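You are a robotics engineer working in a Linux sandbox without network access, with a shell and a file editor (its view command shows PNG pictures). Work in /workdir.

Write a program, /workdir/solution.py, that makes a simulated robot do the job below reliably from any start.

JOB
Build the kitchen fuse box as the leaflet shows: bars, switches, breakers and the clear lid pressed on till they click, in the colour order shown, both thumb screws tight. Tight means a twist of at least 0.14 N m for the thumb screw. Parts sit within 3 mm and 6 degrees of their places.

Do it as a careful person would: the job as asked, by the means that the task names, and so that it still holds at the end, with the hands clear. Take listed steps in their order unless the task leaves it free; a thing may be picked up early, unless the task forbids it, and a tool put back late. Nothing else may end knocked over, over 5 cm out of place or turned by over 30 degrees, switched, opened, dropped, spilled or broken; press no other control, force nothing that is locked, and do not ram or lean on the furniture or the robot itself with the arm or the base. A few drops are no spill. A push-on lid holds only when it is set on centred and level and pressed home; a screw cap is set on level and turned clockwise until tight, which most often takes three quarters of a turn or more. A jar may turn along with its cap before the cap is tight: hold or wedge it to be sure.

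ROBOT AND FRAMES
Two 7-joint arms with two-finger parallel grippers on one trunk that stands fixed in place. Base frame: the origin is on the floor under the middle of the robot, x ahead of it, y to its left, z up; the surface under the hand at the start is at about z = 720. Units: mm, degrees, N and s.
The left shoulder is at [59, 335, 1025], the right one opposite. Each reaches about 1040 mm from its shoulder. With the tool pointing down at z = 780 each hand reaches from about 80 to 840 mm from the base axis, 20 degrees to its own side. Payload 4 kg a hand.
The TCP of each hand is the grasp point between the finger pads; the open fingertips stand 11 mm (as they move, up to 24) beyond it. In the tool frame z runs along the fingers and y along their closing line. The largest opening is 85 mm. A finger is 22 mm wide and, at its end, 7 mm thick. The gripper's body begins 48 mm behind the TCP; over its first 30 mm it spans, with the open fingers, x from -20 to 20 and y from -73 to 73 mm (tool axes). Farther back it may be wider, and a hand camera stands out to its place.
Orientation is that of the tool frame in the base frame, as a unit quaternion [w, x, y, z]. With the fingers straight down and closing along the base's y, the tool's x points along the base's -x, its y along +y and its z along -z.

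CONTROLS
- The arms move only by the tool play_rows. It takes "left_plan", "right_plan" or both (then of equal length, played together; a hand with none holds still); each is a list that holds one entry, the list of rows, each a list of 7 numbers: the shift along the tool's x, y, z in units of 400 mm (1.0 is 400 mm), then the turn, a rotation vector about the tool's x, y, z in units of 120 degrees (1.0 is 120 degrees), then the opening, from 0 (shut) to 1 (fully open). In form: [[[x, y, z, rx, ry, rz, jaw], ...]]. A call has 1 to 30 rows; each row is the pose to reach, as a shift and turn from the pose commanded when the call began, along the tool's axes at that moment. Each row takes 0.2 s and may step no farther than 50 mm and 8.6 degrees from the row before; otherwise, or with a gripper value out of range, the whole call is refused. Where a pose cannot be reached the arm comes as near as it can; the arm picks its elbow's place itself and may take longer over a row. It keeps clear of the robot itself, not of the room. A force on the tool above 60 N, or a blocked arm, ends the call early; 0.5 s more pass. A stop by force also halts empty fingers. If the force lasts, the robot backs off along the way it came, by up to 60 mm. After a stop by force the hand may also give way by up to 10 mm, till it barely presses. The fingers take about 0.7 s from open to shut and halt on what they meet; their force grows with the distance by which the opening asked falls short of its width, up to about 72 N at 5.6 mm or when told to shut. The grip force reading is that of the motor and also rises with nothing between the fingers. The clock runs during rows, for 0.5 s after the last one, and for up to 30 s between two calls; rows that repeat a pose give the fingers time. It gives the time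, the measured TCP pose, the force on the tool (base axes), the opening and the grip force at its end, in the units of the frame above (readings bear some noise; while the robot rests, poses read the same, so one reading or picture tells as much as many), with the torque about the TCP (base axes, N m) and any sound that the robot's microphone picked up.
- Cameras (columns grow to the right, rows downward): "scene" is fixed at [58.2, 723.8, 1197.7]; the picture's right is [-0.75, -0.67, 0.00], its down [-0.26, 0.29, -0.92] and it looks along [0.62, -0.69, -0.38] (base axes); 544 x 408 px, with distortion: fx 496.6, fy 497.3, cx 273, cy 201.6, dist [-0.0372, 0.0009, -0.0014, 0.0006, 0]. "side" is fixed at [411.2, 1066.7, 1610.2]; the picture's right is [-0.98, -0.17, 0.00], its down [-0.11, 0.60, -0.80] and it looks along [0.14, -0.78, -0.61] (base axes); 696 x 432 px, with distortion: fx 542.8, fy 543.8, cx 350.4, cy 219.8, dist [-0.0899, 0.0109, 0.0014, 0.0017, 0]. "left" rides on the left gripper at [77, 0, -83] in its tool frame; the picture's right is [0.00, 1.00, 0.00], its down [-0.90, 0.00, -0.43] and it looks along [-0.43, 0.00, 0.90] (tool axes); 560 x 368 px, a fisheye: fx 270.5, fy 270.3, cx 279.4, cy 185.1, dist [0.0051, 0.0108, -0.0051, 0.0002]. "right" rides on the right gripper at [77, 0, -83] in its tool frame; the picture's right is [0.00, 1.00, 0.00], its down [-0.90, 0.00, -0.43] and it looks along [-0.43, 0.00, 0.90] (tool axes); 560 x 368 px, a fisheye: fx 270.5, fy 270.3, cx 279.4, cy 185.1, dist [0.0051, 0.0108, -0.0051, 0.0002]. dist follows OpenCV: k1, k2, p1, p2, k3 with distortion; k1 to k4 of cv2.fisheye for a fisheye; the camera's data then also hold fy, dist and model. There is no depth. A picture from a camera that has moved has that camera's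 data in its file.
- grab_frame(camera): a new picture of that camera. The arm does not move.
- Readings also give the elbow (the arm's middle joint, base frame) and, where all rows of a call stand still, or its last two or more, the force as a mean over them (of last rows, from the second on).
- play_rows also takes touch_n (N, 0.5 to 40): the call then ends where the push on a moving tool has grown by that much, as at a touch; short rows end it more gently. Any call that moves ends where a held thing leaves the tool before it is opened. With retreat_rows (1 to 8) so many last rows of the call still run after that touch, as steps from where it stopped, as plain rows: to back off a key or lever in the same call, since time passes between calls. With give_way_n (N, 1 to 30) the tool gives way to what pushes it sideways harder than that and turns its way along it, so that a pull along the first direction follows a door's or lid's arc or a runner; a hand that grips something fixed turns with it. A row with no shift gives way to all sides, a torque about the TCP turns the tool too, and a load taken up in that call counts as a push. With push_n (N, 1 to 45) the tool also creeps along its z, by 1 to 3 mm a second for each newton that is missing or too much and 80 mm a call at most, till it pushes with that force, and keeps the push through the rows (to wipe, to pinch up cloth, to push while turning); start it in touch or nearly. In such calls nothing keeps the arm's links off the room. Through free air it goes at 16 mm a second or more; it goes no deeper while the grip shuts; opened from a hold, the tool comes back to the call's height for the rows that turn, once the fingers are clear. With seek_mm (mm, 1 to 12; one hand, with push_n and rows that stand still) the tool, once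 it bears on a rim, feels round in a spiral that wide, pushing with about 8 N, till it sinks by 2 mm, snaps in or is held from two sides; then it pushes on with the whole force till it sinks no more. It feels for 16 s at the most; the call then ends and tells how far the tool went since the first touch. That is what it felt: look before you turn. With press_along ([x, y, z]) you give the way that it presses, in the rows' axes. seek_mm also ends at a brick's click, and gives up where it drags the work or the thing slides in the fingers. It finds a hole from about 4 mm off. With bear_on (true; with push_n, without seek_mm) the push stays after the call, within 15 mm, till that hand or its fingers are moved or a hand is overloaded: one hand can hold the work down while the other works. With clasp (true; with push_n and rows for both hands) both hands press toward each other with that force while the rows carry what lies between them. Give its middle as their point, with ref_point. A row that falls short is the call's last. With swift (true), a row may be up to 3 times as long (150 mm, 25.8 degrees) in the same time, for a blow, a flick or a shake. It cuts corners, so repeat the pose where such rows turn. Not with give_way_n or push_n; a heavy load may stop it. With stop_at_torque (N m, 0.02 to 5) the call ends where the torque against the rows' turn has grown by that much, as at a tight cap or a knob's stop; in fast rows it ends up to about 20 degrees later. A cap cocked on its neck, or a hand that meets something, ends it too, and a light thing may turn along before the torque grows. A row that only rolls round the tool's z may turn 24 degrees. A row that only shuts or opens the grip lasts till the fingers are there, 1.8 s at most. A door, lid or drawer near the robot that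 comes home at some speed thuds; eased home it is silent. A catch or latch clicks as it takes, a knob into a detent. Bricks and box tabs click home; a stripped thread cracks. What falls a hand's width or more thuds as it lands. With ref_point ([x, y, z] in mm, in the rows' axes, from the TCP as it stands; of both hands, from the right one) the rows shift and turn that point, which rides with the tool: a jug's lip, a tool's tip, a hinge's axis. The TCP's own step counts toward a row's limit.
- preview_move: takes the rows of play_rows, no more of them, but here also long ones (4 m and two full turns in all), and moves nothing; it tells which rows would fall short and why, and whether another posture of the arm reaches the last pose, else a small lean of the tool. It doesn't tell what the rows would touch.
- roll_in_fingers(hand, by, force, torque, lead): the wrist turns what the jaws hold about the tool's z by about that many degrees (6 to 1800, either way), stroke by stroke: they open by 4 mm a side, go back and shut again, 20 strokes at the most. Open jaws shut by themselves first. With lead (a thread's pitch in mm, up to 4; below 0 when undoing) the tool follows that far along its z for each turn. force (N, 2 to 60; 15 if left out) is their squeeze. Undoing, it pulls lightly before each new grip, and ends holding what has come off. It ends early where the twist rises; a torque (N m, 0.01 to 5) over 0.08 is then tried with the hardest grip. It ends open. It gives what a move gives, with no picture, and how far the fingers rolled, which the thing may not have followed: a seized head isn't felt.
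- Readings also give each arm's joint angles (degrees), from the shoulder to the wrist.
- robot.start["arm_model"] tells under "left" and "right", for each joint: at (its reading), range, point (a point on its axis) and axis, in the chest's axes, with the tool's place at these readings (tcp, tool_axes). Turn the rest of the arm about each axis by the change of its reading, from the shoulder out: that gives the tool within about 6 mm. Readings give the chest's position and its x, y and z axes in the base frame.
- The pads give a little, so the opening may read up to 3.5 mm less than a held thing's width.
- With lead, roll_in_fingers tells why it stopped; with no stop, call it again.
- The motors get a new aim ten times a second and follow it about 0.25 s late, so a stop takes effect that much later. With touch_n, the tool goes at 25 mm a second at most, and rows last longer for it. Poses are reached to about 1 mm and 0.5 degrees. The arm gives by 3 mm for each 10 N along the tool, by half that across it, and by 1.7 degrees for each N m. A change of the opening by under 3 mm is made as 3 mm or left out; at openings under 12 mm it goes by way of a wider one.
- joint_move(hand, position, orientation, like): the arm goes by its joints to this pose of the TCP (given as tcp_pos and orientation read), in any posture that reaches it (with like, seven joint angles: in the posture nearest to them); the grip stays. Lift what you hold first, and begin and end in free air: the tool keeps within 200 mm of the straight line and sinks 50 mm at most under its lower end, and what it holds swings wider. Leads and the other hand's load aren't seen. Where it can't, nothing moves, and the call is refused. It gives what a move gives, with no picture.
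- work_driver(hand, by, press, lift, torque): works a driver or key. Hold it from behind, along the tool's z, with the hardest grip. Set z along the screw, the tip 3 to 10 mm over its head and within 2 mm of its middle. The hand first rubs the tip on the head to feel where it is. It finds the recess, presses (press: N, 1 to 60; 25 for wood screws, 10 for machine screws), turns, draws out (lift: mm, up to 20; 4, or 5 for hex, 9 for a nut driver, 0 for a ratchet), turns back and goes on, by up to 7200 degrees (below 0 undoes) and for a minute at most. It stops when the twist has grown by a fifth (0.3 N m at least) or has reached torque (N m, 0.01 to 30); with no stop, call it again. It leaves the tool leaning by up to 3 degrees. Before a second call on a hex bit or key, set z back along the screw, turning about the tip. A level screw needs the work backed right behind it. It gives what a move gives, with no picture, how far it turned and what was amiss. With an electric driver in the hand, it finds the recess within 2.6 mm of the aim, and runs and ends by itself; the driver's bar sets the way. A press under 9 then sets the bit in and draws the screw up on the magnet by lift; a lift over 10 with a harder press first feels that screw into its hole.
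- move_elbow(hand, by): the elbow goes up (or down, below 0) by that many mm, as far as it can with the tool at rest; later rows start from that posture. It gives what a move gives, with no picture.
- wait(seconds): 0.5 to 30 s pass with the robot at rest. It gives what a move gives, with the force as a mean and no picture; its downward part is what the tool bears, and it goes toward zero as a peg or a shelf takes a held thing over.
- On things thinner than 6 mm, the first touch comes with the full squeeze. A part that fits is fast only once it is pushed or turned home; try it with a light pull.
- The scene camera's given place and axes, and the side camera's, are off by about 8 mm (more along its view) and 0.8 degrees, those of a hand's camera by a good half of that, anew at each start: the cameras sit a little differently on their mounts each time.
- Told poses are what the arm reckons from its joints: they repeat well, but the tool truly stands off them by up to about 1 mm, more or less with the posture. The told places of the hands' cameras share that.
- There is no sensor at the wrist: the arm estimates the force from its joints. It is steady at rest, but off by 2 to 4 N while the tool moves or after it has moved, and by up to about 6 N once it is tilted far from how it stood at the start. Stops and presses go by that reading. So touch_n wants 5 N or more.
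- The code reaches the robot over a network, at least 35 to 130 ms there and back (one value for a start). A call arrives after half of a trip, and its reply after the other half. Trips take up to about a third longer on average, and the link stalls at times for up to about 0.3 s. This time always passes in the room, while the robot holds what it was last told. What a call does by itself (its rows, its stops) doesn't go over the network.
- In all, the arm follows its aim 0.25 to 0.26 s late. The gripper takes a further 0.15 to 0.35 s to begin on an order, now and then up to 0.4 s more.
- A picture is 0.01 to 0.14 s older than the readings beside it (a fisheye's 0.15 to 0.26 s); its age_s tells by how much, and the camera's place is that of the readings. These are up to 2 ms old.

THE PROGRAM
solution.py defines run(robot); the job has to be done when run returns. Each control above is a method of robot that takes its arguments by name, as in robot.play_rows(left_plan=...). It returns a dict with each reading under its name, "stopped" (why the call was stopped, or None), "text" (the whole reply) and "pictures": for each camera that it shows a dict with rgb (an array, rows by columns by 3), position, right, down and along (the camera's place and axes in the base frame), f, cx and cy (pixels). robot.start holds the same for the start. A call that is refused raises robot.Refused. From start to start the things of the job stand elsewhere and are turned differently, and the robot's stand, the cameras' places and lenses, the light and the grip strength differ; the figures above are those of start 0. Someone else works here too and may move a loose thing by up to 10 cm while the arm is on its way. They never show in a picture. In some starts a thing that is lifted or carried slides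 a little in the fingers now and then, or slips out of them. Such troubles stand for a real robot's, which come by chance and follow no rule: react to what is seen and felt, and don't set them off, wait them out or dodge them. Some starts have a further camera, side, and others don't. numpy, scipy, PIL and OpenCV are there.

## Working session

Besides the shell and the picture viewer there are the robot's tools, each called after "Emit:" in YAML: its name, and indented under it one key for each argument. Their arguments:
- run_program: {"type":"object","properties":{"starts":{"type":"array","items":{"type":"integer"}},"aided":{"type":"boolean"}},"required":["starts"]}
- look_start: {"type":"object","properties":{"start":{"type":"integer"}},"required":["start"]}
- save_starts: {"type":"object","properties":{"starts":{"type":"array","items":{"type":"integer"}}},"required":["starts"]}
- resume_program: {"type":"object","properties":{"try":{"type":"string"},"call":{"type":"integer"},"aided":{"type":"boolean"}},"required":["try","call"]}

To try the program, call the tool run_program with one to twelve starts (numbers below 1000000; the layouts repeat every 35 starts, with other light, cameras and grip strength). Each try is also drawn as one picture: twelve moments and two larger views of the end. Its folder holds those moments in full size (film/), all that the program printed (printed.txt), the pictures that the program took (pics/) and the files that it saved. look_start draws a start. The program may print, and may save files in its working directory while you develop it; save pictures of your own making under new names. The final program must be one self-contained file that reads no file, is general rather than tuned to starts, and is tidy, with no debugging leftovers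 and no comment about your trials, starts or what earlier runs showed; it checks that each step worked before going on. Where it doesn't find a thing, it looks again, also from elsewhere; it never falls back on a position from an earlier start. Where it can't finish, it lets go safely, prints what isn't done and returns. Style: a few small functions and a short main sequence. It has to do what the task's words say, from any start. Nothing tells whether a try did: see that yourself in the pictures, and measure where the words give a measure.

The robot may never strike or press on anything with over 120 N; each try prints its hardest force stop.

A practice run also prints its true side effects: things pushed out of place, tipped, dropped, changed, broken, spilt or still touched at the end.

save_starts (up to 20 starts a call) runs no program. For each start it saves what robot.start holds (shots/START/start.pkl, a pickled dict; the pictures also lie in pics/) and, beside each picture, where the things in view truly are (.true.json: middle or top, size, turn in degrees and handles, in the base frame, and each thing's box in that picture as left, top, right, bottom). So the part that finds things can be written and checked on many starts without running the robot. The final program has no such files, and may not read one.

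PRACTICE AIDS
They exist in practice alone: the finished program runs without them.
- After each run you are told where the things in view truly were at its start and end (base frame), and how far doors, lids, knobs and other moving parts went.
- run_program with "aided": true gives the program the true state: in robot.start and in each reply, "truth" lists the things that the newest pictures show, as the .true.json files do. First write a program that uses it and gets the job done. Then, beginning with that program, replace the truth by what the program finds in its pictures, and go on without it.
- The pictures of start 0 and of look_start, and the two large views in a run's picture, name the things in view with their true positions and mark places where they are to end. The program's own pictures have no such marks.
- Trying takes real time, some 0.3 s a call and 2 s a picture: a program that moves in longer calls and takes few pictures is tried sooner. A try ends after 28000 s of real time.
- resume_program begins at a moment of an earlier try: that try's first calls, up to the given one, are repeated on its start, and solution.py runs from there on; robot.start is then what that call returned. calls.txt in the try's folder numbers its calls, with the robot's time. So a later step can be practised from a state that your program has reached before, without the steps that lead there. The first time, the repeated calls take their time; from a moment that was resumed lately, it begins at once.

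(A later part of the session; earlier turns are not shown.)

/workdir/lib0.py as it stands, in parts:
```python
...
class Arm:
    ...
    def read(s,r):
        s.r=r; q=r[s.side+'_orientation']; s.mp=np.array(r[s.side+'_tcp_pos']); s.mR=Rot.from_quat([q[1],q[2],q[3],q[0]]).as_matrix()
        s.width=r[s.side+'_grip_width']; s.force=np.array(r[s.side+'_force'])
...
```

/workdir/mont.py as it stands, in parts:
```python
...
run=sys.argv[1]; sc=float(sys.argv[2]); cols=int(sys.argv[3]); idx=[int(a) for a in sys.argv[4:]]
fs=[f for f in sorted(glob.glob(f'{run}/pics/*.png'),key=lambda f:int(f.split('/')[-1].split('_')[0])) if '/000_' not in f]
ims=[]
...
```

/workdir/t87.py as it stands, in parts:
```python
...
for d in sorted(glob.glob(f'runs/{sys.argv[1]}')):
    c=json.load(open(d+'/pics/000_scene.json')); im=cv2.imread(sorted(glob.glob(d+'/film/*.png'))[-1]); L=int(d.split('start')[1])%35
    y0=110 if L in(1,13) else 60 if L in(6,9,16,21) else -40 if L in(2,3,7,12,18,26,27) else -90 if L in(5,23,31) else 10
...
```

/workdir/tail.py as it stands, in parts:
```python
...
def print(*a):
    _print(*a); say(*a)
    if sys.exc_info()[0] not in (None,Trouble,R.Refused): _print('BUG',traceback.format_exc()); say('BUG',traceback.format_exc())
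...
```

View /workdir/v/a.png

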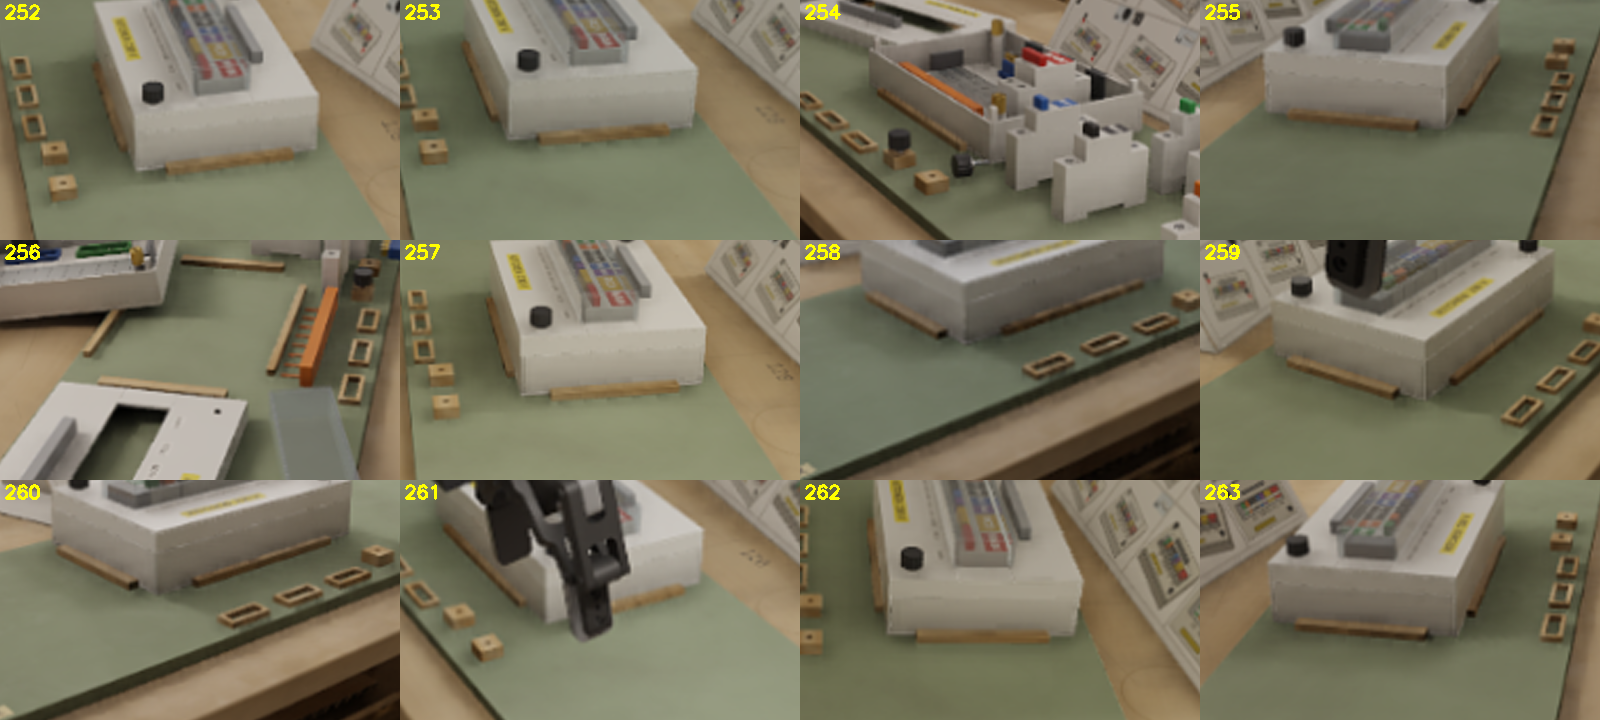

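Emit:
run_program:
  starts: [264,265,266,267]

```text
start 264: the program ran to its end; ended at 1787 s after 1004 calls; force stops 0; side effects: none; picture: runs/046_start264/film.png
truly, at the start (base frame, mm): cable grommet middle [509.0, 289.0, 731.0], turned 89.0 degrees; cable grommet middle [591.0, 157.0, 746.0], turned -109.0 degrees; cable grommet middle [494.0, 66.0, 725.0], turned -92.0 degrees; busbar middle [592.0, 30.0, 743.0], turned -90.0 degrees; fuse box cover middle [707.0, 293.0, 749.0], turned -90.0 degrees; blue neutral bar middle [534.0, -219.0, 739.0], turned -46.0 degrees; green earth bar middle [528.0, -306.0, 739.0], turned 14.0 degrees; main switch middle [755.0, -175.0, 770.0], turned -90.0 degrees; earth leakage switch middle [653.0, -300.0, 770.0], turned -90.0 degrees; purple breaker middle [755.0, -365.0, 770.0], turned -90.0 degrees; blue breaker middle [653.0, -165.0, 770.0], turned -90.0 degrees; black breaker middle [755.0, -275.0, 770.0], turned -90.0 degrees; black breaker middle [653.0, -235.0, 770.0], turned -90.0 degrees; orange breaker middle [653.0, -365.0, 770.0], turned -90.0 degrees; green breaker middle [755.0, -230.0, 770.0], turned -90.0 degrees; blank module middle [755.0, -320.0, 765.0], turned -90.0 degrees
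truly, at the end (base frame, mm): cable grommet middle [791.0, -44.0, 757.0], turned -90.0 degrees; cable grommet middle [790.0, 10.0, 757.0], turned -90.0 degrees; cable grommet middle [790.0, 66.0, 757.0], turned 90.0 degrees; busbar middle [664.0, 39.0, 746.0], turned -90.0 degrees; fuse box cover middle [707.0, 11.0, 789.0], turned -90.0 degrees; blue neutral bar middle [763.0, 53.0, 749.0], turned 90.0 degrees; green earth bar middle [763.0, -31.0, 749.0], turned 90.0 degrees; main switch middle [707.0, -72.0, 776.0], turned -90.0 degrees; earth leakage switch middle [707.0, -35.0, 776.0], turned -90.0 degrees; purple breaker middle [707.0, -8.0, 776.0], turned -90.0 degrees; blue breaker middle [707.0, 11.0, 776.0], turned -90.0 degrees; black breaker middle [707.0, 47.0, 776.0], turned -90.0 degrees; black breaker middle [707.0, 29.0, 776.0], turned -90.0 degrees; orange breaker middle [707.0, 66.0, 776.0], turned -90.0 degrees; green breaker middle [707.0, 84.0, 776.0], turned -90.0 degrees; blank module middle [707.0, 103.0, 771.0], turned -91.0 degrees
The fuse box is built.

start 265: the program ran to its end; ended at 1994 s after 1061 calls; force stops 0; side effects: none; picture: runs/046_start265/film.png
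truly, at the start (base frame, mm): cable grommet middle [503.0, 146.0, 725.0], turned -103.0 degrees; cable grommet middle [540.0, 46.0, 746.0], turned -90.0 degrees; cable grommet middle [525.0, -57.0, 746.0], turned 110.0 degrees; busbar middle [592.0, 30.0, 743.0], turned -90.0 degrees; fuse box cover middle [707.0, 293.0, 749.0], turned -90.0 degrees; blue neutral bar middle [547.0, -192.0, 739.0], turned 107.0 degrees; green earth bar middle [523.0, -373.0, 739.0], turned -130.0 degrees; main switch middle [755.0, -175.0, 770.0], turned -90.0 degrees; earth leakage switch middle [541.0, -293.0, 750.0], turned -164.0 degrees; purple breaker middle [755.0, -365.0, 770.0], turned -90.0 degrees; blue breaker middle [653.0, -165.0, 770.0], turned -90.0 degrees; black breaker middle [755.0, -275.0, 770.0], turned -90.0 degrees; black breaker middle [653.0, -235.0, 770.0], turned -90.0 degrees; orange breaker middle [653.0, -365.0, 770.0], turned -90.0 degrees; green breaker middle [755.0, -230.0, 770.0], turned -90.0 degrees; blank module middle [707.0, -322.0, 741.0], turned 72.0 degrees
truly, at the end (base frame, mm): cable grommet middle [790.0, 66.0, 757.0], turned 90.0 degrees; cable grommet middle [791.0, 11.0, 757.0], turned -90.0 degrees; cable grommet middle [790.0, -44.0, 757.0], turned 90.0 degrees; busbar middle [664.0, 39.0, 746.0], turned -90.0 degrees; fuse box cover middle [706.0, 11.0, 789.0], turned -90.0 degrees; blue neutral bar middle [763.0, 53.0, 749.0], turned 90.0 degrees; green earth bar middle [763.0, -31.0, 749.0], turned 90.0 degrees; main switch middle [707.0, -72.0, 776.0], turned -90.0 degrees; earth leakage switch middle [707.0, -35.0, 776.0], turned -90.0 degrees; purple breaker middle [707.0, -8.0, 776.0], turned -90.0 degrees; blue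 breaker middle [707.0, 11.0, 776.0], turned -90.0 degrees; black breaker middle [707.0, 47.0, 776.0], turned -90.0 degrees; black breaker middle [707.0, 29.0, 776.0], turned -90.0 degrees; orange breaker middle [707.0, 66.0, 776.0], turned -90.0 degrees; green breaker middle [707.0, 84.0, 776.0], turned -90.0 degrees; blank module middle [707.0, 103.0, 771.0], turned 90.0 degrees
The fuse box is built.

start 266: the program ran to its end; ended at 2239 s after 1215 calls; force stops 0; side effects: none; picture: runs/046_start266/film.png
truly, at the start (base frame, mm): cable grommet middle [498.0, -13.0, 725.0], turned 94.0 degrees; cable grommet middle [503.0, 285.0, 725.0], turned -72.0 degrees; cable grommet middle [556.0, 153.0, 746.0], turned -92.0 degrees; busbar middle [592.0, 80.0, 743.0], turned -90.0 degrees; fuse box cover middle [707.0, 343.0, 749.0], turned -90.0 degrees; blue neutral bar middle [528.0, -188.0, 739.0], turned 177.0 degrees; green earth bar middle [547.0, -298.0, 739.0], turned 153.0 degrees; main switch middle [755.0, -125.0, 770.0], turned -90.0 degrees; earth leakage switch middle [653.0, -250.0, 770.0], turned -90.0 degrees; purple breaker middle [755.0, -315.0, 770.0], turned -90.0 degrees; blue breaker middle [653.0, -115.0, 770.0], turned -90.0 degrees; black breaker middle [755.0, -225.0, 770.0], turned -90.0 degrees; black breaker middle [653.0, -185.0, 770.0], turned -90.0 degrees; orange breaker middle [653.0, -315.0, 770.0], turned -90.0 degrees; green breaker middle [755.0, -180.0, 770.0], turned -90.0 degrees; blank module middle [755.0, -270.0, 765.0], turned -90.0 degrees
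truly, at the end (base frame, mm): cable grommet middle [790.0, 4.0, 757.0], turned -90.0 degrees; cable grommet middle [791.0, 59.0, 757.0], turned 90.0 degrees; cable grommet middle [790.0, 115.0, 757.0], turned -90.0 degrees; busbar middle [664.0, 87.0, 746.0], turned -90.0 degrees; fuse box cover middle [706.0, 59.0, 789.0], turned -90.0 degrees; blue neutral bar middle [763.0, 101.0, 749.0], turned 90.0 degrees; main switch middle [707.0, -23.0, 776.0], turned -90.0 degrees; earth leakage switch middle [707.0, 13.0, 776.0], turned -90.0 degrees; purple breaker middle [707.0, 41.0, 776.0], turned -90.0 degrees; blue breaker middle [707.0, 59.0, 776.0], turned -90.0 degrees; black breaker middle [707.0, 96.0, 776.0], turned -90.0 degrees; black breaker middle [707.0, 78.0, 776.0], turned -90.0 degrees; orange breaker middle [707.0, 115.0, 776.0], turned -90.0 degrees; green breaker middle [707.0, 133.0, 776.0], turned -90.0 degrees; blank module middle [707.0, 151.0, 771.0], turned -90.0 degrees; thumb screw middle [771.0, 164.0, 792.0], turned 140.0 degrees
Trouble: the grommet has slipped out of the fingers
The fuse box is built.

start 267: the program ran to its end; ended at 1873 s after 1009 calls; force stops 0; side effects: none; picture: runs/046_start267/film.png
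truly, at the start (base frame, mm): cable grommet middle [535.0, 386.0, 746.0], turned -72.0 degrees; cable grommet middle [572.0, 145.0, 746.0], turned 178.0 degrees; cable grommet middle [540.0, -18.0, 746.0], turned -90.0 degrees; busbar middle [592.0, 30.0, 743.0], turned -90.0 degrees; fuse box cover middle [786.0, 357.0, 747.0], turned -171.0 degrees; blue neutral bar middle [565.0, -185.0, 739.0], turned -33.0 degrees; green earth bar middle [666.0, -284.0, 739.0], turned -162.0 degrees; main switch middle [755.0, -175.0, 770.0], turned -90.0 degrees; earth leakage switch middle [524.0, -383.0, 750.0], turned -142.0 degrees; purple breaker middle [755.0, -365.0, 770.0], turned -90.0 degrees; blue breaker middle [653.0, -165.0, 770.0], turned -90.0 degrees; black breaker middle [755.0, -275.0, 770.0], turned -90.0 degrees; black breaker middle [653.0, -235.0, 770.0], turned -90.0 degrees; orange breaker middle [653.0, -365.0, 770.0], turned -90.0 degrees; green breaker middle [755.0, -230.0, 770.0], turned -90.0 degrees; blank module middle [698.0, -418.0, 738.0], turned -90.0 degrees
truly, at the end (base frame, mm): cable grommet middle [790.0, -45.0, 757.0], turned 90.0 degrees; cable grommet middle [791.0, 65.0, 757.0], turned -90.0 degrees; cable grommet middle [790.0, 10.0, 757.0], turned -90.0 degrees; busbar middle [664.0, 39.0, 746.0], turned -90.0 degrees; fuse box cover middle [707.0, 11.0, 789.0], turned -90.0 degrees; blue neutral bar middle [763.0, 52.0, 749.0], turned 90.0 degrees; green earth bar middle [763.0, -32.0, 749.0], turned -90.0 degrees; main switch middle [707.0, -72.0, 776.0], turned -90.0 degrees; earth leakage switch middle [707.0, -36.0, 776.0], turned -90.0 degrees; purple breaker middle [707.0, -8.0, 776.0], turned -90.0 degrees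; blue breaker middle [707.0, 10.0, 776.0], turned -90.0 degrees; black breaker middle [707.0, 47.0, 776.0], turned -90.0 degrees; black breaker middle [707.0, 29.0, 776.0], turned -91.0 degrees; orange breaker middle [707.0, 66.0, 776.0], turned -90.0 degrees; green breaker middle [707.0, 84.0, 776.0], turned -90.0 degrees; blank module middle [707.0, 102.0, 771.0], turned 90.0 degrees
Trouble: the cover is not where it was
The fuse box is built.
```

```bash
cd /workdir && md5sum solution.py runs/046_start264/solution.py runs/045_start252/solution.py && grep -n -i -E "open\(|pickle|truth|workdir|start ?[0-9]|trial|debug|TODO" solution.py; head -20 solution.py; python - <<'E'
import glob,cv2,numpy as np
ds=sorted(glob.glob('runs/045_*')+glob.glob('runs/046_*'),key=lambda d:d[-3:])
im=cv2.imread(ds[-1]+'/film.png'); print(im.shape, sorted(glob.glob(ds[-1]+'/film/*'))[-4:])
ims=[]
for d in ds:
    if d[-3:] in('254','256'): continue
    f=sorted(glob.glob(d+'/pics/*.png'),key=lambda f:int(f.split('/')[-1].split('_')[0]))
    e=cv2.imread(sorted(glob.glob(d+'/film/*.png'))[-1]); o=cv2.resize(e,(480,360),interpolation=cv2.INTER_AREA); cv2.putText(o,d[-3:],(4,18),0,.6,(0,255,255),2); ims.append(o)
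ims+=[ims[0]*0]*2
cv2.imwrite('v/a.png',np.vstack([np.hstack(ims[i:i+4]) for i in range(0,16,4)]))
E
cat runs/045_*/printed.txt runs/046_*/printed.txt | grep -c "slipped out"; for d in runs/045_* runs/046_*; do echo -n "${d: -3}:$(grep -c 'slipped out' $d/printed.txt) "; done
```

```text
12e546297582b8c8fd887b85c0f47006  solution.py
12e546297582b8c8fd887b85c0f47006  runs/046_start264/solution.py
12e546297582b8c8fd887b85c0f47006  runs/045_start252/solution.py
"""Builds the kitchen fuse box from its kit, finding every part with the two hand cameras."""
import collections
import functools
import itertools

import cv2
import numpy as np
from scipy.linalg import block_diag
from scipy.spatial.transform import Rotation

# ---------------------------------------------------------------- poses (4 x 4, mm and degrees)

X, Y, Z = np.eye(3)
SAME, BOTH = np.eye(4), (1, -1)
CORNERS = np.array(list(itertools.product(BOTH, repeat=3)))


def turn(axis, degrees):
    """Pose that turns about an axis through the origin."""
    return twist(np.r_[0, 0, 0, np.asarray(axis, float) * degrees])
(1000, 1280, 3) ['runs/046_start267/film/08_1060s.png', 'runs/046_start267/film/09_1308s.png', 'runs/046_start267/film/10_1527s.png', 'runs/046_start267/film/11_1873s.png']
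15
252:0 253:0 254:3 255:0 256:2 257:0 258:4 259:3 260:0 261:2 262:0 263:0 264:0 265:0 266:1 267:0 
```

View /workdir/v/a.png

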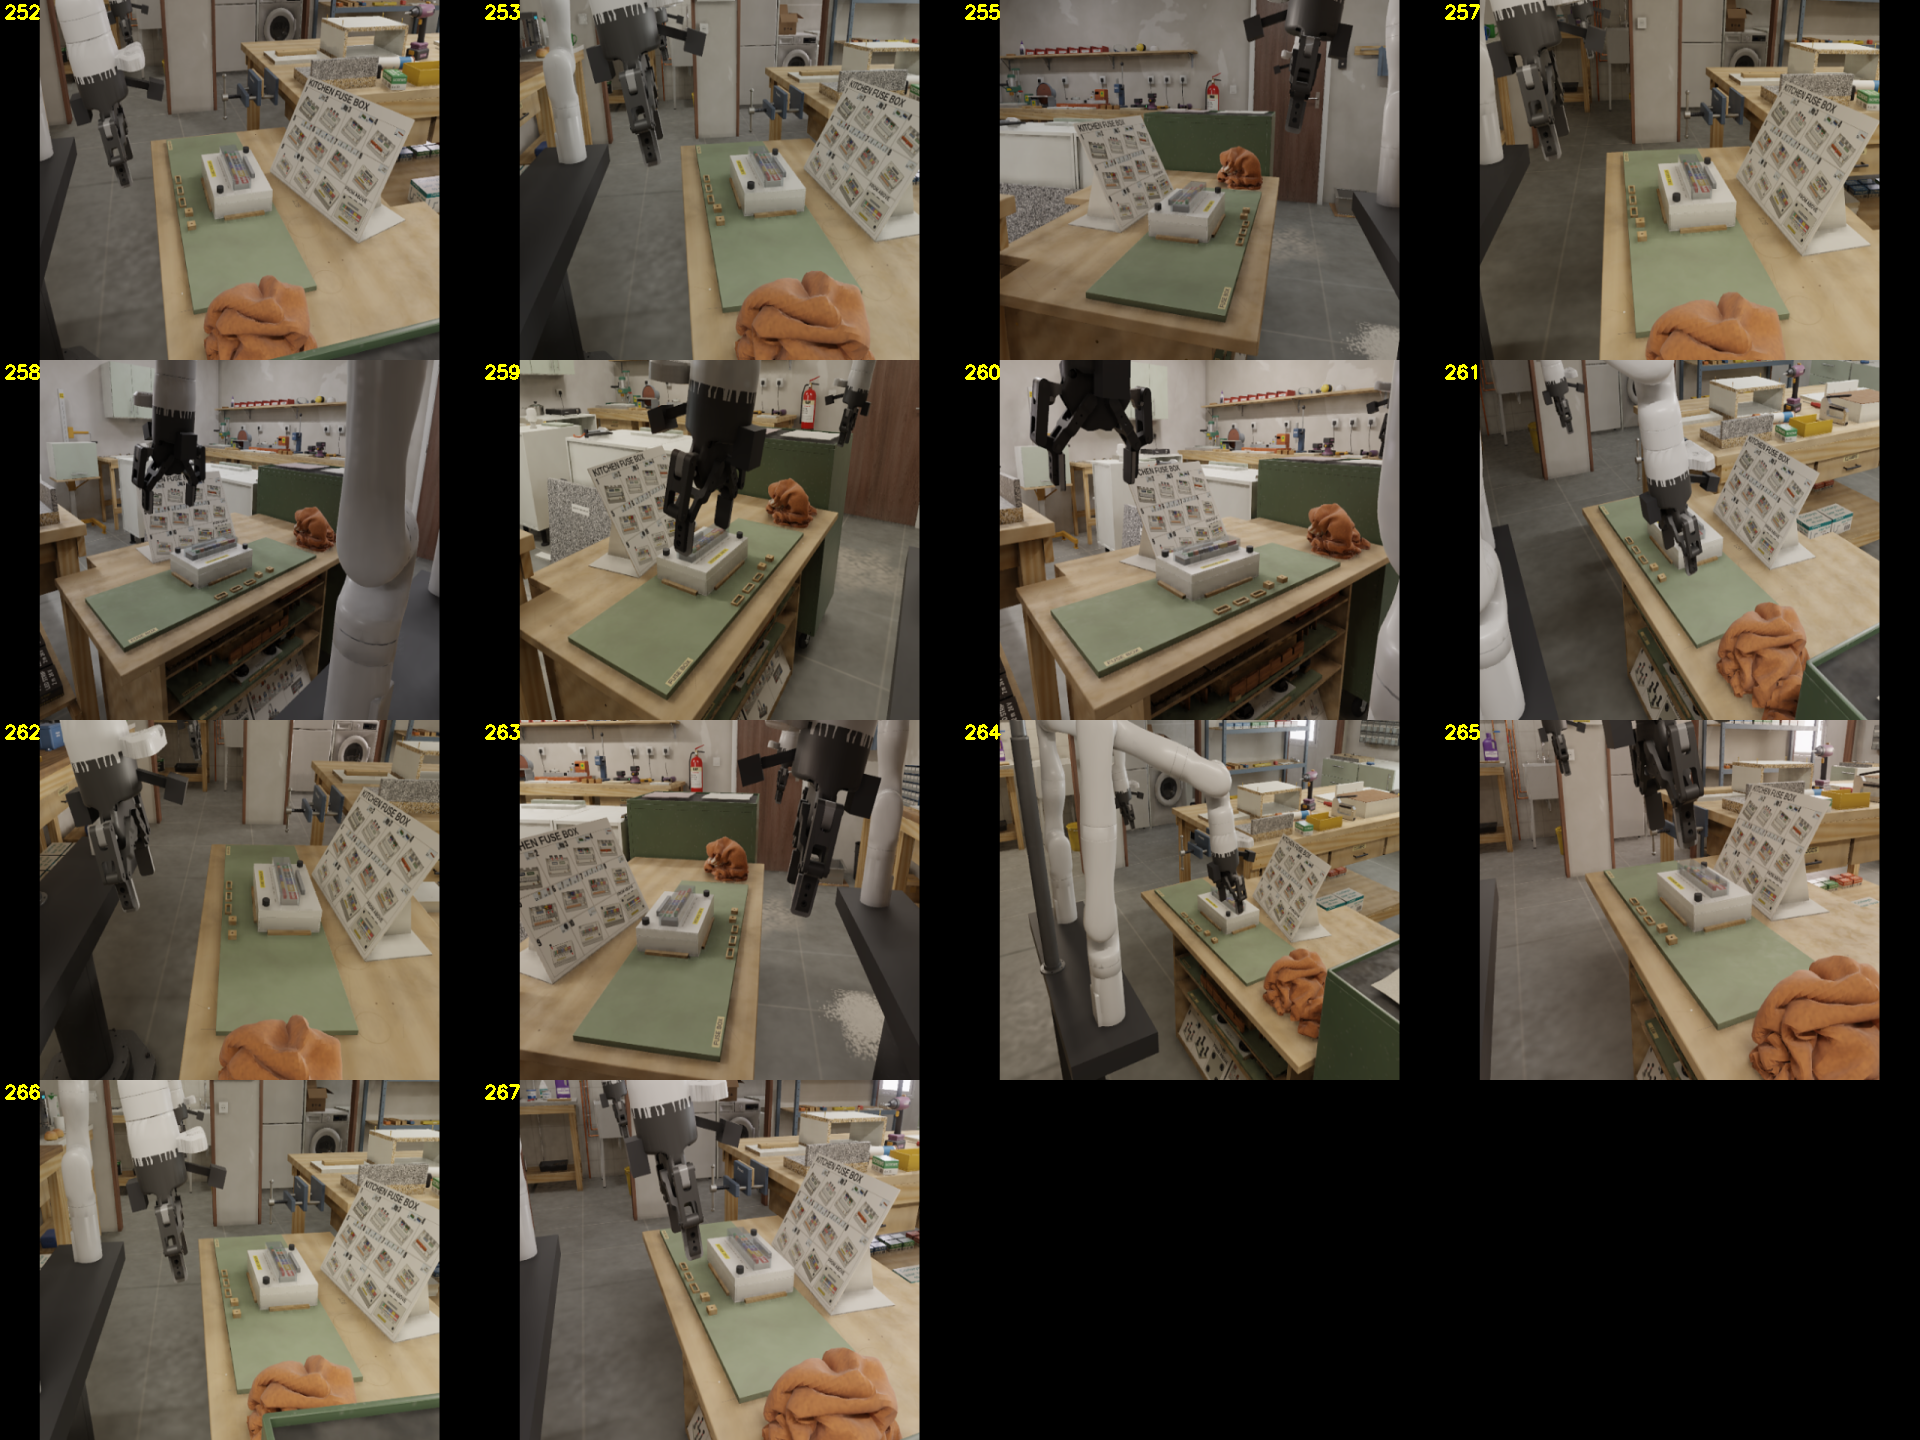

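```bash
cd /workdir && md5sum solution.py solution_c17.py && python3 -c "import ast;ast.parse(open('solution.py').read());print('parses')" && wc -l solution.py && grep -nE "open\(|pickle|truth|imwrite|np\.load|np\.save" solution.py | head
```

```text
12e546297582b8c8fd887b85c0f47006  solution.py
12e546297582b8c8fd887b85c0f47006  solution_c17.py
parses
1834 solution.py
```

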